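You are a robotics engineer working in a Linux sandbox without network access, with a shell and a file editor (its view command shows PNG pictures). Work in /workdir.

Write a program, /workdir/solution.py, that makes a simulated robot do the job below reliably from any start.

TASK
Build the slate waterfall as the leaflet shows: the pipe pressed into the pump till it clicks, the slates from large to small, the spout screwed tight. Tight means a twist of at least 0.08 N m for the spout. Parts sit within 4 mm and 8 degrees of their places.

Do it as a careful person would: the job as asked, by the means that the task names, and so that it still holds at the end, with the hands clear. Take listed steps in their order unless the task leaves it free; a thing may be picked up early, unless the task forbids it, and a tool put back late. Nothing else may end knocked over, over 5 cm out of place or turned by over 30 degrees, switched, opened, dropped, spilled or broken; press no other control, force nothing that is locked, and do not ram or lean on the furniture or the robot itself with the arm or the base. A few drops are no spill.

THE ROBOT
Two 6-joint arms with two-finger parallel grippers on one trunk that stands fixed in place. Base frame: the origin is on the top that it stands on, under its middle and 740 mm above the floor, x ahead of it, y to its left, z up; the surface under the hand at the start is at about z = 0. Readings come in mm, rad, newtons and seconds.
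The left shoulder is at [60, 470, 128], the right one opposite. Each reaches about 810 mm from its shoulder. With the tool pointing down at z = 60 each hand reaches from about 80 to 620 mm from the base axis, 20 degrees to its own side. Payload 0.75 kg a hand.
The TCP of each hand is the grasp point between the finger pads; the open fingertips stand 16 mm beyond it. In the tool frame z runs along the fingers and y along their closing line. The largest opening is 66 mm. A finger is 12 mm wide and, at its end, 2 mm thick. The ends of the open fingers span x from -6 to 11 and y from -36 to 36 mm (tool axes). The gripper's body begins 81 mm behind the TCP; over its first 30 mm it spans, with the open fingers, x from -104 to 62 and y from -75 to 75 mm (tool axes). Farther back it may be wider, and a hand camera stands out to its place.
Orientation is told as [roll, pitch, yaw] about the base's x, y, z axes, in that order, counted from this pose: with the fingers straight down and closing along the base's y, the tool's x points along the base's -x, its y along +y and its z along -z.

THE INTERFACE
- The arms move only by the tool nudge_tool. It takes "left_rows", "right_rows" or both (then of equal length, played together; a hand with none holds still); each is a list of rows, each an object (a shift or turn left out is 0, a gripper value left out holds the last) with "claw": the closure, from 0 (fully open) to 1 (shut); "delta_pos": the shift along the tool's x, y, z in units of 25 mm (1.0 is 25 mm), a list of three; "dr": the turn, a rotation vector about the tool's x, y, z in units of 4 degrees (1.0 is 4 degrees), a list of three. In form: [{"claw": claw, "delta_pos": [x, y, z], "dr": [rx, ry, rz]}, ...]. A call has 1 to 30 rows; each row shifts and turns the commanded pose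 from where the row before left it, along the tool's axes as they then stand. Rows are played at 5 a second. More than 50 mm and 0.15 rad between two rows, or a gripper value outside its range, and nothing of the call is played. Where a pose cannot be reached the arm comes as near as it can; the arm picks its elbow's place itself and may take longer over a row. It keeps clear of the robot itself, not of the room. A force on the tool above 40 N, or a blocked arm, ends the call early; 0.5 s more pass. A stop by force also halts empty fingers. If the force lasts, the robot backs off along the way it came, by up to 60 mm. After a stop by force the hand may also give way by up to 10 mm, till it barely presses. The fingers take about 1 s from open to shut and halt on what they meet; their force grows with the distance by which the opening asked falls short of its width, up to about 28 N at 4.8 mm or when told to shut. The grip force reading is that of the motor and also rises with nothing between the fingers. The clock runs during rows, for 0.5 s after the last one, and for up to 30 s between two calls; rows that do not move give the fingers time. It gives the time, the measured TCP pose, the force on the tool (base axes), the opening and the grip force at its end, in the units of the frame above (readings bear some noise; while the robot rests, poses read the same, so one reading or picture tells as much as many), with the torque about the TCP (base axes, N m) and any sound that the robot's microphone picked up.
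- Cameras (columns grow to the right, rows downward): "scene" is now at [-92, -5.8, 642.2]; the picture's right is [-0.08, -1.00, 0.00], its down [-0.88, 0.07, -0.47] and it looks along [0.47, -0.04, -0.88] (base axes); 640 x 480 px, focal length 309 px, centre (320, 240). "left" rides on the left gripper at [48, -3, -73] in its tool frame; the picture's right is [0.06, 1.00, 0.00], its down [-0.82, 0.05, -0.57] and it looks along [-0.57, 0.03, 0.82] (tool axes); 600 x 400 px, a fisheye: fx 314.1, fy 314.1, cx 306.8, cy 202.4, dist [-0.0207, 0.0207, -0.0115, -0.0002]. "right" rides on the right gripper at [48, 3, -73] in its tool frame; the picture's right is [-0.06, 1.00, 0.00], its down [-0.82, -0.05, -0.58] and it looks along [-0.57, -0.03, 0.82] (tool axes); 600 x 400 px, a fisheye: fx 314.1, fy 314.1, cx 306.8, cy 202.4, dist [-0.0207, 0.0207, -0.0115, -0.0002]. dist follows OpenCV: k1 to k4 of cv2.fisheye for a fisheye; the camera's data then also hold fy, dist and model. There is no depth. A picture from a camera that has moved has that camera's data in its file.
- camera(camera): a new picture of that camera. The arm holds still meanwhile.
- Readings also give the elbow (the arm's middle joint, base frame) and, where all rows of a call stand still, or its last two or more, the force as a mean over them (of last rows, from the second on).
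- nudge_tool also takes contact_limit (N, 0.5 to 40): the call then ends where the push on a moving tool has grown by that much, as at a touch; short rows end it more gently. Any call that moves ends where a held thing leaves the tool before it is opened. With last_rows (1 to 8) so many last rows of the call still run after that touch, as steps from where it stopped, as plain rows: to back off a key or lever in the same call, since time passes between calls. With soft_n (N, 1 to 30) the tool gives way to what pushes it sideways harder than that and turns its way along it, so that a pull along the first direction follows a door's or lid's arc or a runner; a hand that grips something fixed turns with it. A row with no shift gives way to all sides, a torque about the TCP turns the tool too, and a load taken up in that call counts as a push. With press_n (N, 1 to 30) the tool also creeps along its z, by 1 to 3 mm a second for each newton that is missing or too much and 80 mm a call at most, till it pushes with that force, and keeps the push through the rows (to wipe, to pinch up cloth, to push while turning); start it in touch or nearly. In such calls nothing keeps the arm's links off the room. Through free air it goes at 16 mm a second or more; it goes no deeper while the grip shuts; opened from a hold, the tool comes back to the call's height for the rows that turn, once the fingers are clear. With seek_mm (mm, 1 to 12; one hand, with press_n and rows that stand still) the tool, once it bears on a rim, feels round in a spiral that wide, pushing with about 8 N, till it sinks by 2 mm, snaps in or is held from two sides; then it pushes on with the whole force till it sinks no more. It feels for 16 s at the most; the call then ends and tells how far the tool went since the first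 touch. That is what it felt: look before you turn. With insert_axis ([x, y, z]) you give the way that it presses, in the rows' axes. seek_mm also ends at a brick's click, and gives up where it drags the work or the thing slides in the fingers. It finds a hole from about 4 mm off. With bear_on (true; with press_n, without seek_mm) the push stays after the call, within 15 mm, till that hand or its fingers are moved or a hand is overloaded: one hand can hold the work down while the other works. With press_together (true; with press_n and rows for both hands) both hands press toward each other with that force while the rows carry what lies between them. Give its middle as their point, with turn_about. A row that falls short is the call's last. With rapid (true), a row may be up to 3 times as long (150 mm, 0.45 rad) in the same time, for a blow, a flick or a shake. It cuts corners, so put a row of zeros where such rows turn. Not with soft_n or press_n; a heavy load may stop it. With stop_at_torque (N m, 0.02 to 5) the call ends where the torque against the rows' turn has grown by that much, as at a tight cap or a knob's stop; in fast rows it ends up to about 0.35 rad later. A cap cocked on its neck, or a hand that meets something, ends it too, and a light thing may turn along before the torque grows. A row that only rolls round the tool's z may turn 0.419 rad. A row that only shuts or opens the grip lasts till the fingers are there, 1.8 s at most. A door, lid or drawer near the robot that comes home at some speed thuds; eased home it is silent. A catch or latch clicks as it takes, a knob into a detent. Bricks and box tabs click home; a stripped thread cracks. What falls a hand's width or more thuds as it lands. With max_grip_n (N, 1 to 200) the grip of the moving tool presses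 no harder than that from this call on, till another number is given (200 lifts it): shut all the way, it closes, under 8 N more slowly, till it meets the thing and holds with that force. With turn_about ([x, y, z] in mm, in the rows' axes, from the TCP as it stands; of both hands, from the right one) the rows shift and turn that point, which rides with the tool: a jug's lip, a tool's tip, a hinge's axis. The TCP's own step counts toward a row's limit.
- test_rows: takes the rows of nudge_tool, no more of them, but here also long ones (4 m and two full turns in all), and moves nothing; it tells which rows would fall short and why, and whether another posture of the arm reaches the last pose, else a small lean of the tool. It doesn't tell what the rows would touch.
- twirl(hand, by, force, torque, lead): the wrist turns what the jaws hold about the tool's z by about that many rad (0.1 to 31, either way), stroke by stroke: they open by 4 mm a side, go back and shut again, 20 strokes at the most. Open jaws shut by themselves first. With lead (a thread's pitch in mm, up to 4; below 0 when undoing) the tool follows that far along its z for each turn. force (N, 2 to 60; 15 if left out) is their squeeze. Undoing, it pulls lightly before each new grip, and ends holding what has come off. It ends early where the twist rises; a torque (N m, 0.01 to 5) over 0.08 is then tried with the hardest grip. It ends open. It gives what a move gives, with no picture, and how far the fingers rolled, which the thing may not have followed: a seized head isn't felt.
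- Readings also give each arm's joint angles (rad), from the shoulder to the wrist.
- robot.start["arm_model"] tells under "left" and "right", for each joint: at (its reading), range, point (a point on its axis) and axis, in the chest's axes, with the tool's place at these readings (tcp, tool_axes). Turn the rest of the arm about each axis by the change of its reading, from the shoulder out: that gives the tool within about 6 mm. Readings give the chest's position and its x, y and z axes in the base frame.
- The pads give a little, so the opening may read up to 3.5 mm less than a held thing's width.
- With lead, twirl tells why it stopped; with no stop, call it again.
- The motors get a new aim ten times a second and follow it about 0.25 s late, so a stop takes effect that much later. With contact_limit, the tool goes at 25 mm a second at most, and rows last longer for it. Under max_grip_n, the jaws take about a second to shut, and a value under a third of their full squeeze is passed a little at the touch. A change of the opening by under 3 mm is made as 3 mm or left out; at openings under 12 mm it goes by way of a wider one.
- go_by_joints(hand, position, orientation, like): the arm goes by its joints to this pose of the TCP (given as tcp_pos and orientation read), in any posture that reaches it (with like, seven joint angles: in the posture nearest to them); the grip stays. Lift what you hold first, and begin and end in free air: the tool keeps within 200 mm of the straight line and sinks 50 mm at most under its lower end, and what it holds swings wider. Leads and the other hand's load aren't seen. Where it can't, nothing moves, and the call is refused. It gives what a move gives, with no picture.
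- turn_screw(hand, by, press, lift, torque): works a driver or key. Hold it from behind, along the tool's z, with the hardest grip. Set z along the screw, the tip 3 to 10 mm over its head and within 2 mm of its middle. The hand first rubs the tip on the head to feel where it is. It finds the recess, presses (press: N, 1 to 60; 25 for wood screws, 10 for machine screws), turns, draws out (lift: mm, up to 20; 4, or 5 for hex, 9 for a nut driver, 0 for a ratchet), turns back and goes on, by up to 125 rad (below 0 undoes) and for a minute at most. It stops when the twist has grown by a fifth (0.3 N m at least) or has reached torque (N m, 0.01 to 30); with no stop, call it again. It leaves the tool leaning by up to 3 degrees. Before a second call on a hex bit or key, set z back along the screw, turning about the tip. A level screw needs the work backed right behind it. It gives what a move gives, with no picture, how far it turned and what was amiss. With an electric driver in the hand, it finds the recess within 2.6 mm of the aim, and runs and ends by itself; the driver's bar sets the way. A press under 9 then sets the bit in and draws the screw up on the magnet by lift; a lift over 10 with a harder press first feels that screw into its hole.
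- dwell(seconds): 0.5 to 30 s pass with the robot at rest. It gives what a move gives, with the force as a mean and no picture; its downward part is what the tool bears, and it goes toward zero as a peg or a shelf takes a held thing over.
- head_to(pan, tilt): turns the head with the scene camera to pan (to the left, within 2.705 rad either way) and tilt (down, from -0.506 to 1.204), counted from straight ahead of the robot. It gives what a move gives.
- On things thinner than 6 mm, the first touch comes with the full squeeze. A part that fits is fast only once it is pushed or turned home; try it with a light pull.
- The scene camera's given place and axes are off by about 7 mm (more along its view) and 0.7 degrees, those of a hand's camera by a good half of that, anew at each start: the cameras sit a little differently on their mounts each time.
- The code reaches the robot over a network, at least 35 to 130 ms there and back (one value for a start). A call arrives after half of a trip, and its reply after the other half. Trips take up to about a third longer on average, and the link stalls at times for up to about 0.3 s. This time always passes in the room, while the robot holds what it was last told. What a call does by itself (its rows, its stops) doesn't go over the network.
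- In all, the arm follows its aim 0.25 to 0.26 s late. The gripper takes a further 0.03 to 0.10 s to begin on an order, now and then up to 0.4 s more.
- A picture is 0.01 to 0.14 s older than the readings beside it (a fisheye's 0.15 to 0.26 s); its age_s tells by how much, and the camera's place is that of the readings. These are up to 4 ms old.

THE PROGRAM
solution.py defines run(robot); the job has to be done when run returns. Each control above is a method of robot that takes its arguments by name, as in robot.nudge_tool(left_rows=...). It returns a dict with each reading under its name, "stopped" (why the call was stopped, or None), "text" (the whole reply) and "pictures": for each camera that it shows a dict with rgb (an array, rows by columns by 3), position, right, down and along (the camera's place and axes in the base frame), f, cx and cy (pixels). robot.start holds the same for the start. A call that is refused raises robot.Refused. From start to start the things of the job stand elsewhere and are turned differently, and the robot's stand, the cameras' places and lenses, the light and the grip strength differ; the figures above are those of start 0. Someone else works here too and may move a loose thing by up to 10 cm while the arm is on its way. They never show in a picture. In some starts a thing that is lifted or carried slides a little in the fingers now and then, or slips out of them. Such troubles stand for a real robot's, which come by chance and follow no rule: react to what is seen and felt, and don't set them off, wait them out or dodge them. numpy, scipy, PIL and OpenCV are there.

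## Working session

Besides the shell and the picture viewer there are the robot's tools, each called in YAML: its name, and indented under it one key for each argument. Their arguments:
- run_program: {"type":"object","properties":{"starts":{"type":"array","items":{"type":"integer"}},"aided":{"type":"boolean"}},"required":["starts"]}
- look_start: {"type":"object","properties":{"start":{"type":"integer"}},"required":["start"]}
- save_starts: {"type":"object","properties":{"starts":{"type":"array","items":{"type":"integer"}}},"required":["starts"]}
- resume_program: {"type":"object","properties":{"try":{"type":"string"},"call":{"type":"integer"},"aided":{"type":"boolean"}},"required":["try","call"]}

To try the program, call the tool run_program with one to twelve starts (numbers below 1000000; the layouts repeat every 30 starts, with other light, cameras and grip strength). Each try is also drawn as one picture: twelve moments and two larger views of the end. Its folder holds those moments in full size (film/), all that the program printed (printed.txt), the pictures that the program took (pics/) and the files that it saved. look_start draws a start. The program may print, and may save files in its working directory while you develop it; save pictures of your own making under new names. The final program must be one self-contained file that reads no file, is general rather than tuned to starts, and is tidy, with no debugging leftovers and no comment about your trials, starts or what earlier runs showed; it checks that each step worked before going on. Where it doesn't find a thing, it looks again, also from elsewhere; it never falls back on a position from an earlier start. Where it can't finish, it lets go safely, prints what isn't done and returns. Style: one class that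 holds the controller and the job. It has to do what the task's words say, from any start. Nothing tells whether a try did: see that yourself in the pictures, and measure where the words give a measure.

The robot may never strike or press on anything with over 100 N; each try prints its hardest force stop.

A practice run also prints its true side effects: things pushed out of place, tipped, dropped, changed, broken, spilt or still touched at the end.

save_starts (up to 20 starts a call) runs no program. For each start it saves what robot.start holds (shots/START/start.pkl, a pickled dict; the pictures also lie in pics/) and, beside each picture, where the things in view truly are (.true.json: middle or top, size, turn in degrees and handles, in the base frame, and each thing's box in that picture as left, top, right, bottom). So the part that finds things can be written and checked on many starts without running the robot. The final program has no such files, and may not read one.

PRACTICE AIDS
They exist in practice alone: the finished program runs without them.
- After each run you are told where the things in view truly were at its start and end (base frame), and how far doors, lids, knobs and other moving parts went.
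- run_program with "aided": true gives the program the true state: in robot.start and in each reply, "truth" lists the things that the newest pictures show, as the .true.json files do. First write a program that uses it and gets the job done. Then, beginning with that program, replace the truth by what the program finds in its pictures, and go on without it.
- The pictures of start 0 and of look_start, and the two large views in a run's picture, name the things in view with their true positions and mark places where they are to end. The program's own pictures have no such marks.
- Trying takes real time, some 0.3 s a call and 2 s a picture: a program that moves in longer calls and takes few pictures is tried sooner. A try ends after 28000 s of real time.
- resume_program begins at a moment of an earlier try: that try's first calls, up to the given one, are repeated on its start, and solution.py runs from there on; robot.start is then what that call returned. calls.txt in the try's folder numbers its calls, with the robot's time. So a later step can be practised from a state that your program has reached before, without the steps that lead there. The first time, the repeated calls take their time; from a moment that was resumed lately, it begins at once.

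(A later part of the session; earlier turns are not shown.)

```bash
cd /workdir && cat src/b_edges.py src/d_find.py
```

```text
# ---------------------------------------------------------------- fitting the edges of a part to pictures
# A shape has a table of edge samples: point, tangent, the normals of the two faces that meet there,
# and how rough the edge is. Round parts also list the pieces of their profile (radius and height
# at both ends), whose flanks depend on the viewpoint. Both are given for the part as it stands upright;
# `lay` is the pose of that upright frame in the shape's own.

def circle(diameter, centre=(0, 0), count=48):
    angles = np.arange(count) * 2 * math.pi / count
    return centre + diameter / 2 * np.c_[np.cos(angles), np.sin(angles)]


def rectangle(length, width):
    return np.array([(1, -1), (1, 1), (-1, 1), (-1, -1)]) * (length / 2, width / 2)


def oval(length, width):
    unit = circle(2, count=64)
    return np.sign(unit) * np.abs(unit) ** (2 / 3) * (length / 2, width / 2)


def loop(outline, z, face=1, rough=0.0):
    """Samples along an outline that runs anticlockwise round solid matter, or clockwise round a hole.
    It bounds a top (`face` 1) or an underside (-1)."""
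    ring = np.vstack([outline, outline[:1]])
    along = np.r_[0, np.cumsum(norm(np.diff(ring, axis=0)))]
    count = int(4 * math.sqrt(along[-1]))
    at = (np.arange(count) + 0.5) / count * along[-1]

    def point(s):
        return np.c_[np.interp(s, along, ring[:, 0]), np.interp(s, along, ring[:, 1]), np.full(count, z)]

    tangents = point(at + 0.3) - point(at - 0.3)
    tangents /= norm(tangents)[:, None]
    return np.c_[point(at), tangents, np.cross(tangents, UP), np.tile(np.r_[face * UP, rough], (count, 1))]


def hole(outline, z):
    return loop(outline[::-1], z)


def box_edges(length, width, height):
    outline = rectangle(length, width)
    corners = [[x, y, z, 0, 0, 1, np.sign(x), 0, 0, 0, np.sign(y), 0, 0]
               for x, y in outline for z in np.linspace(0, height, 10)[2:-1]]
    return np.vstack([loop(outline, height), loop(outline, 0, -1, rough=1.0)[::2], corners])


def flanks(profile, eye, rough):
    """Samples along the outline of a round part as it is seen from `eye` (in its own frame)."""
    rows = []
    heading, distance = math.atan2(eye[1], eye[0]), norm(eye[:2]) + 1e-6
    for r0, z0, r1, z1 in profile:
        slope = (r1 - r0) / (z1 - z0)
        cosine = (r0 + slope * (eye[2] - z0)) / distance
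        for side in (-1, 1) if abs(cosine) < 0.7 and distance * (z1 - z0) > 3 * abs(eye[2] - z0) else ():
            angle = heading + side * math.acos(cosine)
            outward = np.array([math.cos(angle), math.sin(angle), 0])
            tangent = (outward * slope + UP) / math.hypot(slope, 1)
            for z in np.linspace(z0, z1, int(2 * math.sqrt(z1 - z0)) + 2)[1:-1]:
                rows.append(np.r_[outward * (r0 + slope * (z - z0)) + z * UP, tangent, outward, 0, 0, 0, rough])
    return np.array(rows).reshape(-1, 13)


def visible_edges(view, shape, pose):
    """The samples that face the camera, with their pixels and outward normals in the picture."""
    pose = pose @ shape.lay
    eye = apply(inverse(pose), view.pose[:3, 3])
    table = np.vstack([shape.edges, flanks(shape.profile, eye, shape.rough), *(shape.details if norm(eye) < 330 else ())])
    sight = eye - table[:, :3]
    sight /= norm(sight)[:, None]
    toward = np.c_[(sight * table[:, 6:9]).sum(1), (sight * table[:, 9:12]).sum(1)]
    crease = (toward.min(1) > 0.05) & (table[:, 11] != 0)
    outer = (table[:, :2] * table[:, 6:8]).sum(1) > 0
    shown = crease | (np.where(outer, toward.max(1), toward[:, 1]) > 0.05) & (toward.min(1) < 0) | ~table[:, 9:12].any(1)
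    table, crease, outer = table[shown], crease[shown], outer[shown]
    uv, ahead, outward = pixels(view, apply(pose, table[:, :3] + 0.2 * np.stack([0 * table[:, :3], table[:, 3:6],
                                                                               table[:, 6:9]])))
    normals = (ahead - uv)[:, ::-1] * (1, -1) / (norm(ahead - uv)[:, None] + 1e-9)
    normals *= np.where(((outward - uv) * normals).sum(1) < 0, -1, 1)[:, None]
    return Record(points=apply(shape.lay, table[:, :3]), uv=uv, normals=normals, crease=crease, outer=outer,
                  slack=np.hypot(1, table[:, 12] * view.lens.fx / norm(eye - table[:, :3])))


def edge_field(view, sigma):
    """Direction (as a doubled angle) and distinctness (0 to 1) of the colour edges at one scale."""
    if sigma not in view.fields:
        image = blur(view.tones * np.float32([1, 0.8, 0.8]), sigma)
        du, dv = (cv2.Sobel(image, cv2.CV_32F, *order) / 8 for order in ((1, 0), (0, 1)))
        uu, vv, uv = (du * du).sum(2), (dv * dv).sum(2), (du * dv).sum(2)
        view.fields[sigma] = np.dstack([uu - vv, 2 * uv]) / (uu + vv + (0.06 / (sigma + 0.7)) ** 2)[..., None]
    return view.fields[sigma] * view.free[..., None]


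def search(view, shape, pose, reach, turns=(0.0,), alike=None, motion="slide"):
    """The pose, moved by up to `reach` mm and turned by one of `turns`, whose edges match best. The `motion` is
    a slide in its own plane, a lean, or a swing about the camera, as when the camera's aim is in doubt.
    The colour counts too if `alike` tells for each pixel how well it has the shape's."""
    middle, pivot = apply(pose, shape.middle * UP), upright(0, 0, shape.middle)
    eye = make_pose(view.pose[:3, 3], facing(middle - view.pose[:3, 3]))
    distance = norm(middle - eye[:3, 3])

    def moved(x, y, angle):
        if motion == "swing":
            return eye @ make_pose(rotation=from_rotvec([x / distance, y / distance, angle])) @ inverse(eye) @ pose
        if motion == "lean":
            return pose @ pivot @ make_pose(rotation=from_rotvec(np.array([x, y, 0]) / shape.size[2])) @ inverse(pivot)
        return pose @ upright(x, y, 0, angle)

    def on_grid(points, angle):
        here, *slid = (pixels(view, apply(moved(*axis, angle), points)) for axis in ((0, 0), (1, 0), (0, 1)))
        return here + np.tensordot(grid, slid - here, 1)

    pixel = distance / view.lens.fx
    for stride, sigma, span in ((2 * pixel, 1.3, reach), (0.7 * pixel, 0.4, 3 * pixel)):
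        steps = np.arange(-math.ceil(span / stride), math.ceil(span / stride) + 1) * stride
        grid = np.stack(np.meshgrid(steps, steps), -1).reshape(-1, 2)
        grid = grid[norm(grid) <= span + stride / 2]
        field, best = edge_field(view, sigma), (-2.0, pose)
        for angle in turns:
            edges = visible_edges(view, shape, moved(0, 0, angle))
            doubled = np.c_[edges.normals[:, 0] ** 2 - edges.normals[:, 1] ** 2, 2 * edges.normals.prod(1)]
            scores = (sample(field, on_grid(edges.points, angle)) * doubled).sum((1, 2)) / (len(doubled) + 1)
            if alike is not None:
                scores += 0.3 * sample(alike, on_grid(shape.patch, angle)).mean(1)
            if scores.max() > best[0]:
                best = (scores.max(), moved(*grid[scores.argmax()], angle))
        pose = best[1]
        turns = np.array([-0.5, -0.25, 0, 0.25, 0.5]) * (turns[1] - turns[0]) if len(turns) > 1 else (0.0,)
    return pose


def foliage(view):
    return (view.tones[..., 1] < -0.08) & (view.tones[..., 2] < -0.3)


def match_edges(view, shape, pose, reach, screens):
    """Looks up to `reach` pixels across each sample for an edge. Brightness has to drop across a crease,
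    and the shape's tint, if it has one, across its outline. `screens` are boxes that may hide samples."""
    edges = visible_edges(view, shape, pose)
    widest = reach + edges.slack.max(initial=1) - 1
    offsets = np.arange(-math.ceil(widest) - 1.5, widest + 2, 0.5)
    lines = edges.uv[:, None] + offsets[:, None] * edges.normals[:, None]
    free = view.free * ~foliage(view) if shape.leafy else view.free
    seen = sample(free, lines[:, np.abs(offsets) <= 2.5]).min(1) > 0.99
    seen &= ~screened(view.pose[:3, 3], apply(pose, edges.points), screens)
    along = edges.normals[:, None, ::-1] * (1, -1)
    colours = sum(sample(view.rgb, lines + side * along) for side in (-1, 0, 1)) / 3
    drop = (colours[:, :-2] - colours[:, 2:]) / (colours.mean((1, 2))[:, None, None] + 25)
    strength = np.where(edges.crease[:, None] & shape.matt, drop.mean(2), norm(drop) / 1.7)
    if shape.tint is not None:
        strength = np.where((edges.outer & ~edges.crease)[:, None], drop @ shape.tint, strength)
    strength = strength * (sample(free, lines[:, 1:-1]) > 0.99)
    before, middle, after, offsets = strength[:, :-2], strength[:, 1:-1], strength[:, 2:], offsets[2:-2]
    share = offsets / (reach + edges.slack[:, None] - 1)
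    peaks = np.where((middle > before) & (middle >= after) & (np.abs(share) <= 1), np.maximum(middle, 0), 0)
    best = np.arange(len(peaks)), (np.sqrt(peaks) * np.exp(-0.7 * share ** 2)).argmax(1)
    offset = offsets[best[1]] + np.clip(0.25 * (after - before)[best] / ((2 * middle - before - after)[best] + 1e-9),
                                        -0.5, 0.5)
    return Record(view=view, points=edges.points[seen], uv=(edges.uv + offset[:, None] * edges.normals)[seen],
                  normals=(edges.normals / edges.slack[:, None])[seen],
                  weight=np.clip((peaks[best] - 0.015) / 0.06, 0, 1)[seen], total=max(len(seen), 1))


def fit(views, shape, pose, spread, reaches=(3, 2, 2), screens=()):
    """Moves a pose till the shape's edges lie on those in the views. `spread` tells how far it is expected
    to shift along, and to turn about, the shape's axes at its middle; zero fixes that freedom.
    The result's support is the share of the unhidden samples that found their edge."""
    centre = upright(0, 0, shape.middle)
    free = np.flatnonzero(spread)
    spread = np.asarray(spread, float)[free]

    def moved(change):
        full = np.zeros(6)
        full[free] = change * spread
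        return pose @ centre @ make_pose(full[:3], from_rotvec(full[3:])) @ inverse(centre)

    def misfit(change):
        there = moved(change)
        return np.concatenate([((pixels(m.view, apply(there, m.points)) - m.uv) * m.normals).sum(1) for m in matches])

    change = np.zeros(len(free))
    for reach in reaches:
        matches = [match_edges(view, shape, moved(change), reach, screens) for view in views]
        strength = np.concatenate([m.weight for m in matches])
        errors = misfit(change)
        slopes = np.stack([(misfit(change + 1e-3 * axis) - errors) * 1e3 for axis in np.eye(len(free))], 1)
        step = np.zeros(len(free))
        for width in np.linspace(reach, max(0.3 * reach, 0.8), 4):
            weights = strength / (1 + ((errors + slopes @ step) / width) ** 2) ** 2 / max(1.0, width) ** 2
            normal = slopes.T @ (slopes * weights[:, None]) + np.eye(len(free))
            step = -np.linalg.solve(normal, slopes.T @ (weights * errors) + change)
        change = change + step
    agree = np.minimum(strength * 2, 1) * (np.abs(misfit(change)) < 1.0)
    for match, part in zip(matches, np.split(agree, np.cumsum([len(m.weight) for m in matches])[:-1])):
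        match.agree = part
    return Record(pose=moved(change), support=agree.sum() / (len(agree) + 2), matches=matches,
                  seen=len(agree) / sum(m.total for m in matches))


def hide(view, corners, margin=3):
    """Marks the convex body with these corners as hiding what lies behind it."""
    corners = np.asarray(corners, float)
    share = np.linspace(0, 1, 7)[:, None, None, None]
    points = apply(inverse(view.pose), (corners[:, None] * share + corners * (1 - share)).reshape(-1, 3))
    points = points[points[:, 2] > 0.15 * norm(points)]
    if len(points):
        outline = cv2.convexHull(np.int32(np.round(project(view.lens, points))))
        cv2.fillConvexPoly(view.free, outline, 0)
        cv2.polylines(view.free, [outline], True, 0, 2 * margin + 1)


def prism(outline, bottom, top):
    return np.vstack([np.c_[outline, np.full(len(outline), z)] for z in (bottom, top)])


# ---------------------------------------------------------------- finding parts on the table

TABLE = np.array([(-20.0, -660.0), (700.0, 780.0)])


def table_grid(spacing, corners=TABLE):
    steps = [np.arange(low, high, spacing) for low, high in np.transpose(corners)]
    return level(np.stack(np.meshgrid(*steps), -1).reshape(-1, 2), 0)


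def beside_table(view):
    """The picture's tones less those of the bare table."""
    uv = pixels(view, table_grid(8, [(-40, -600), (650, 650)]))
    seen = sample(view.tones, uv)[sample(view.free, uv) > 0.99]
    tan = seen[(seen[:, 1] > 0.05) & (seen[:, 2] < -0.03)]
    return view.tones - np.float32(np.median(tan, 0) if len(tan) > 20 else (4.8, 0.2, -0.3))


def likeness(contrast, shape):
    """For each pixel, how well (0 to 1) it has the shape's colour."""
    best = np.zeros(contrast.shape[:2], np.float32)
    for colour in shape.colours:
        strength = float(norm(colour))
        along = contrast[..., 1:] @ colour / strength ** 2
        across = contrast[..., 1:] @ (colour[::-1] * np.float32([1, -1])) / strength
        hue = np.exp(-(across / (0.04 + 0.22 * strength * np.clip(along, 0.5, 1.5))) ** 2)
        best = np.maximum(best, np.clip(np.minimum(2 * along - 0.4, 5 - 2 * along), 0, 1) * hue)
    return best * ((contrast[..., 0] > shape.shade[0]) & (contrast[..., 0] < shape.shade[1]))


def colour_share(view, alike, points):
    """The mean likeness over the unhidden points (the last axis but one); little in view counts against it."""
    uv = pixels(view, points)
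    shown = sample(view.free, uv)
    return (sample(alike, uv) * shown).sum(-1) / np.maximum(shown.sum(-1), 0.5 * shown.shape[-1])


def slide_spread(shape, shift=4.0, swivel=0.08):
    return [shift, shift, 0, 0, 0, 0 if shape.round else swivel]


def detect(view, kind, corners=TABLE, most=8):
    """Places where a part of this kind may stand, each with a score of its colour and its edges."""
    shape, base = SHAPES[kind], upright(0, 0, 5 if kind == "pipe" else 0)
    alike = likeness(beside_table(view), shape)
    spacing = np.clip(shape.size[1] / 5, 4, 16)
    grid = table_grid(spacing, corners)
    yaws = np.radians([-8, 0, 8] if kind == "leaflet" else
                      np.arange(0, 360 / shape.symmetry, min(15, 60 * shape.size[1] / shape.size[0])))
    grid = grid[sample(cv2.dilate(blur(alike * view.free, 1), np.ones((9, 9))),
                       pixels(view, grid[:, None] + turn(2, yaws) @ shape.patch[0])).max(1) > 0.15]
    response = np.array([colour_share(view, alike, grid[:, None] + apply(upright(0, 0, 0, yaw), shape.patch)) -
                         colour_share(view, alike, grid[:, None] + apply(upright(0, 0, 0, yaw), shape.fringe)) * 0.6
                         for yaw in yaws])
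    best, found = response.max(0, initial=0), []
    while len(found) < most and best.max(initial=0) > 0.2:
        at = best.argmax()
        best[norm(grid - grid[at]) < max(0.6 * shape.size[1], 20)] = 0
        pose = upright(*grid[at], yaws[response[:, at].argmax()]) @ base
        found.append(locate(view, kind, pose, 6 + 1.5 * spacing, 180 if kind in FALLEN else 12, alike))
    return sorted(found, key=lambda thing: -thing.score)


def locate(view, kind, pose, reach, swivel, alike, screens=()):
    """The best fit of a part within `reach` mm and `swivel` degrees of a pose, with its score.
    Of the pipe, the stand is looked for first, and then the lean that the pipe has in it."""
    shape, backing = SHAPES[kind], 0.9 if kind in FALLEN else 1.0
    if kind == "pipe":
        stand = locate(view, "stand", upright(*pose[:2, 3]), reach + 16, 44, likeness(beside_table(view), SHAPES["stand"]))
        pose, backing = upright(*stand.pose[:2, 3], 5), 0.4 + 0.6 * stand.support
        result, leaning = (fit([view], shape, start, [0.8, 0.8, 0, 0.01, 0.01, 0], screens=screens)
                           for start in (pose, search(view, shape, pose, 11, alike=alike, motion="lean")))
        result = leaning if leaning.support > result.support + 0.1 else result
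    else:
        swivel = min(swivel, 176 / shape.symmetry)
        turns = (0,) if shape.round else np.radians(np.arange(-swivel, swivel + 1, 4))
        result = fit([view], shape, search(view, shape, pose, reach, turns, alike), slide_spread(shape), screens=screens)
    return Record(kind=kind, pose=result.pose, support=result.support, score=backing * rate(view, kind, result, alike))


def rate(view, kind, result, alike):
    """How well (0 to 1) a fitted part agrees with the picture in edges and colour."""
    shape = SHAPES[kind]
    colour = colour_share(view, alike, apply(result.pose, shape.patch))
    colour -= 0.5 * colour_share(view, alike, apply(result.pose, shape.fringe))
    edges = result.support * min(1, 0.5 + result.seen * 0.7) * (1.2 if shape.leafy and view.hand else 1)
    return edges * np.clip((0.6 if view.hand else 0.35) + colour, 0, 1)


def gather(views, kind, corners=TABLE):
    """Candidates from several views, each scored by all of the views that show its place."""
    found = [(view, hint) for view in views for hint in detect(view, kind, corners)]
    hints = []
    for _, hint in sorted(found, key=lambda pair: -pair[1].score):
        if all(apart(hint, other) > 20 for other in hints):
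            scores = [max([other.score for source, other in found if source is view and apart(hint, other) <= 20],
                          default=0.2) for view in views if sample(view.free, pixels(view, hint.pose[:3, 3])) > 0.99]
            hints.append(Record(kind=kind, pose=hint.pose, score=(hint.score + np.mean(scores or [0.2])) / 2))
    return hints


def apart(thing, other):
    return norm(thing.pose[:2, 3] - other.pose[:2, 3])


def overlap(thing, other):
    """Whether the middle of one thing lies within, or right at, the other."""
    return any((np.abs(apply(inverse(a.pose), b.pose[:3, 3])[:2]) < np.array(SHAPES[a.kind].size[:2]) / 2 + 5).all()
               for a, b in ((thing, other), (other, thing)))


def clutter(view):
    """For each pixel, how unlike (0 to 1) the bare table round it is, in the light or in a shadow."""
    contrast = beside_table(view)
    for _ in range(4):
        unlike = np.maximum(norm(contrast[..., 1:]) / 0.09 - 1, np.abs(contrast[..., 0] + 0.25) / 0.15 - 3.3)
        bare = np.dstack([view.free * (unlike < 0.5)] * 3)
        contrast = contrast - blur(contrast * bare, 20) / (blur(bare, 20) + 0.1)
    return np.clip(np.maximum(unlike, 5 * norm(edge_field(view, 1.0)) - 2.5), 0, 1) * view.free
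```

```bash
cd /workdir && cat build.sh st; grep -h "heard" runs/05*/log.txt runs/06*/log.txt | sed 's/^ *[0-9]* //' | sort | uniq -c; ./build.sh final; python3 - <<'E'
import ast,re,collections
src=open('solution.py').read()
t=ast.parse(src)
names=collections.Counter(re.findall(r'[A-Za-z_][A-Za-z_0-9]*',src))
for n,c in names.items():
    if c==1 and (n.isupper() or any(isinstance(x,(ast.FunctionDef,)) and x.name==n for x in ast.walk(t))): print('once',n)
# unused params / locals
for f in ast.walk(t):
    if isinstance(f,ast.FunctionDef):
        loads={n.id for n in ast.walk(f) if isinstance(n,ast.Name) and isinstance(n.ctx,ast.Load)}
        for a in f.args.args:
            if a.arg not in loads and a.arg!='self': print('unused arg',f.name,a.arg)
        for n in ast.walk(f):
            if isinstance(n,ast.Name) and isinstance(n.ctx,ast.Store) and n.id not in loads and n.id!='_': print('unused local',f.name,n.id)
        # defaults never overridden
print([ (i+1,len(l)) for i,l in enumerate(src.splitlines()) if len(l)>120])
print(len(src.splitlines()))
E
grep -n "flipped\|roll=\|worth\|most=" solution.py; which pyflakes pycodestyle flake8 ruff
```

```text
#!/bin/bash
cd /workdir; cat src/[a-z]_*.py > solution.py; [ "$1" = final ] || cat dev/hook.py >> solution.py; python3 -c "import solution"
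#!/bin/bash
# st run...: short story of each run
for r in "$@"; do echo "## $(ls -d /workdir/runs/$r* | xargs basename) $(tail -2 /workdir/runs/$r*/printed.txt | tr '\n' ' ' | cut -c1-200)"
grep -E "TROUBLE|REPLY|REFUSED|SKIPPED|confirm -> False|insert -> False|ease_in|enter -> False|put_down|FAULT" /workdir/runs/$r*/log.txt | sed 's/; the commanded pose is now the measured one//; s/nudge_tool//' | cut -c1-${W:-170}
grep "install ==" /workdir/runs/$r*/log.txt | awk '{printf "%s:%s ", $4, $1}'; echo; done
     33 REPLY nudge_tool None ['heard: snap']
once INTER_LINEAR
once CV_32F
once __init__
once MORPH_CLOSE
once run
[(305, 122), (311, 121), (466, 121), (497, 122), (510, 121), (699, 123), (707, 121), (932, 133), (934, 127), (1061, 124), (1140, 124), (1145, 124), (1209, 121), (1216, 126), (1245, 135), (1284, 128), (1380, 127), (1404, 140), (1438, 128), (1439, 129), (1498, 128), (1504, 126), (1510, 124), (1576, 121), (1592, 126), (1633, 124), (1728, 124), (1809, 121), (1823, 123), (1836, 121), (1842, 128), (1888, 131), (2114, 121)]
2147
88:def tool_axes(heading, lean=0.0, roll=0.0):
113:def backward(hand, pose, flipped=False):
127:    if flipped:
672:def detect(view, kind, corners=TABLE, most=8):
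759:def make_sighting(match, site, worth=12):
760:    """`worth` is the number of independent half-pixel measurements that all of its edges count for."""
766:                  weight=match.agree[good] * worth / max(match.agree[good].sum(), worth) / 0.5 ** 2)which: no pyflakes in (/usr/local/sbin:/usr/local/bin:/usr/sbin:/usr/bin:/sbin:/bin)
which: no pycodestyle in (/usr/local/sbin:/usr/local/bin:/usr/sbin:/usr/bin:/sbin:/bin)
which: no flake8 in (/usr/local/sbin:/usr/local/bin:/usr/sbin:/usr/bin:/sbin:/bin)
which: no ruff in (/usr/local/sbin:/usr/local/bin:/usr/sbin:/usr/bin:/sbin:/bin)
```

```bash
cd /workdir && cp -r src src_065 && python3 - <<'E'
import ast
src=open('solution.py').read()
t=ast.parse(src)
calls={}
for n in ast.walk(t):
    if isinstance(n,ast.Call):
        name=n.func.id if isinstance(n.func,ast.Name) else n.func.attr if isinstance(n.func,ast.Attribute) else None
        calls.setdefault(name,[]).append(n)
for f in ast.walk(t):
    if isinstance(f,ast.FunctionDef) and f.args.defaults:
        args=[a.arg for a in f.args.args if a.arg!='self']
        for k,a in enumerate(args):
            if k>=len(args)-len(f.args.defaults):
                used=any(len(c.args)>k or any(isinstance(x,ast.Starred) for x in c.args) or any(kw.arg in (a,None) for kw in c.keywords) for c in calls.get(f.name,[]))
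                if not used: print('never overridden',f.name,a)
E
for f in src/*.py; do awk -v f=$f 'length>120{print f":"NR": "$0}' $f; done; cat dev/ed.py
```

```text
never overridden wrap period
never overridden tool_axes roll
never overridden backward flipped
never overridden slide_spread shift
never overridden slide_spread swivel
never overridden detect most
never overridden make_sighting worth
src/b_edges.py:68:     table = np.vstack([shape.edges, flanks(shape.profile, eye, shape.rough), *(shape.details if norm(eye) < 330 else ())])
src/b_edges.py:74:     shown = crease | (np.where(outer, toward.max(1), toward[:, 1]) > 0.05) & (toward.min(1) < 0) | ~table[:, 9:12].any(1)
src/c_parts.py:14:     return Record(size=size, colours=np.float32(colour).reshape(-1, 2), shade=shade, patch=patch, edges=np.vstack(edges),
src/c_parts.py:45:                       profile=[(5.85, low, 5.85, high) for low, high in zip(joints, joints[1:])] + [(3.8, 149, 3.8, 157)])
src/c_parts.py:58:     patch, fringe = ((frame_points(303 + extra, 426 + extra, 0) + (151.5, 0, 0)) @ LEAFLET_TILT.T for extra in (-14, 40))
src/d_find.py:69:         stand = locate(view, "stand", upright(*pose[:2, 3]), reach + 16, 44, likeness(beside_table(view), SHAPES["stand"]))
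src/d_find.py:77:         result = fit([view], shape, search(view, shape, pose, reach, turns, alike), slide_spread(shape), screens=screens)
src/g_job.py:17: TAP_OFFSETS = np.array([(0.5 * math.cos(2.4 * k), 0.35 * math.sin(2.4 * k), 0) for k in range(30)]) * np.sqrt(np.arange(30))[:, None]
src/g_job.py:19: SHIFTS = [upright(x, 0) for x in (5, -5)] + [upright(0, 0, 0, angle) for angle in np.radians([3, -3, 6, -6, 10, -10, 16, -16])]
src/g_job.py:146:         effort = np.maximum(norm(np.diff(tcp, axis=0)) / 33, norm(to_rotvec(axes[1:] @ axes[:-1].transpose(0, 2, 1))) / 0.1)
src/g_job.py:225:             middles = [start + (goal - start) * share for share in ([], [0.5], [0.15, 0.85])[min(attempt, 2 - attempt % 2)]]
src/g_job.py:230:             path = np.vstack([np.linspace(a, b, int(np.abs(b - a).max() / 0.05) + 3) for a, b in zip(corners, corners[1:])])
src/g_job.py:294:         options = [(azimuth, elevation, distance + extra) for elevation in (70, 60, 80, 50, 42) for extra in (0, 50, 110)
src/g_job.py:301:         return self.look(hand, point, [(side * azimuth + aside, elevation + higher, distance + extra) for extra in (0, 40, 90)
src/g_job.py:330:             hide(unexplained, apply(inverse(box.frame), prism(circle(2, count=12) if box.cylinder else rectangle(2, 2), -1, 1) * half))
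src/g_job.py:369:             for hint in gather(views, kind, np.clip(corners, *region)) if standing(kind) in kinds and self.wanted(kind) else ():
src/g_job.py:465:             results.append(fit([view], shape, start, [30, 30, 15, 0.05, 0.05, 0.1], (6, 4, 3, 2, 2), self.screens(self.basin)))
src/g_job.py:489:             result = fit([view], SHAPES["basin"], upright(*site.place), [5, 5, 5, 0.02, 0.02, 0.02], (4, 3, 2, 2), self.screens(self.basin))
src/g_job.py:523:         starts = [self.basin.pose, *(search(view, shape, self.basin.pose, 12, np.radians([-2, -1, 0, 1, 2])) for view in views)]
src/g_job.py:524:         self.move_work(max((fit(views, shape, start, slide_spread(shape), screens=self.screens(self.basin)) for start in starts),
src/g_job.py:583:         strain = max(0, 0.9 - path[:, 2].min()) * 3 + max(0, 0.55 - path[:, 4].min()) * 4 + norm(path[0, [3, 5]] * (0.35, 0.18))
src/g_job.py:589:         return min(((self.access(hand, thing.kind, pose, grip, TRAVEL_HEIGHT, boxes) + self.crowding(thing, pose, grip), pose)
src/g_job.py:595:         points = (apply(pose @ grip.pose, balls[:, :3])[:, None] + (balls[:, 3, None, None] + 3) * UNDERSIDE).reshape(-1, 3)
src/g_job.py:661:         strewn = sum(sample(blur(view.strangers, 0.25 * radius + 3), pixels(view, spots)) for view in self.overviews) / 3
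src/g_job.py:677:         makeshift = thing.kind in MAKESHIFTS and (not usual or usual.cost > 5) and self.cheapest(MAKESHIFTS[thing.kind], pick)
src/g_job.py:718:         if not any(self.travel(hand, self.joints_for(hand, tool(top + extra - plan.start[2, 3]))) for extra in (0, 30, 60)):
src/g_job.py:813:                                 and rival.support > max(best.support + margin, enough))], key=lambda result: result.support)
src/g_job.py:894:         starts = [tool @ held.pose @ upright(0, 0, 43 - excess) @ make_pose(rotation=turn(1, angle)) @ upright(0, 0, -43)
src/g_job.py:908:         heights = np.r_[np.arange(step.entry - 12, step.rest + 3, -5), np.arange(step.rest + 1, step.place[2, 3] - 12, -3)]
src/g_job.py:921:         """Lifts the deck off the basin's rim and lowers it again, a little aside and turned each time, till it is in."""
src/g_job.py:927:             if self.lower(hand, lambda height: shifted(pose, height * UP), step.rest + np.array([15, 12, 9, 6, 3, 0, -3, -6])) \
src/g_job.py:973:         self.hints.append(Record(kind=held.kind, pose=upright(*there[:2, 3], 5 * (held.kind == "pipe"), yaw_of(there)), score=2.0))
src/g_job.py:1199:             self.lower(hand, lambda height: shifted(start, (height - start[2, 3]) * UP), np.arange(start[2, 3], -10, -4))
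def sub(path, old, new, count=1):
    s=open(path).read()
    assert s.count(old)>=1, (path, old)
    open(path,'w').write(s.replace(old,new,count))
def between(path, a, b, new):
    s=open(path).read(); i=s.index(a); j=s.index(b,i) if b else len(s)
    open(path,'w').write(s[:i]+new+s[j:])
A,B,C,D,E,F,G=['/workdir/src/'+n+'.py' for n in 'a_math b_edges c_parts d_find e_adjust f_space g_job'.split()]
H='/workdir/dev/hook.py'
```

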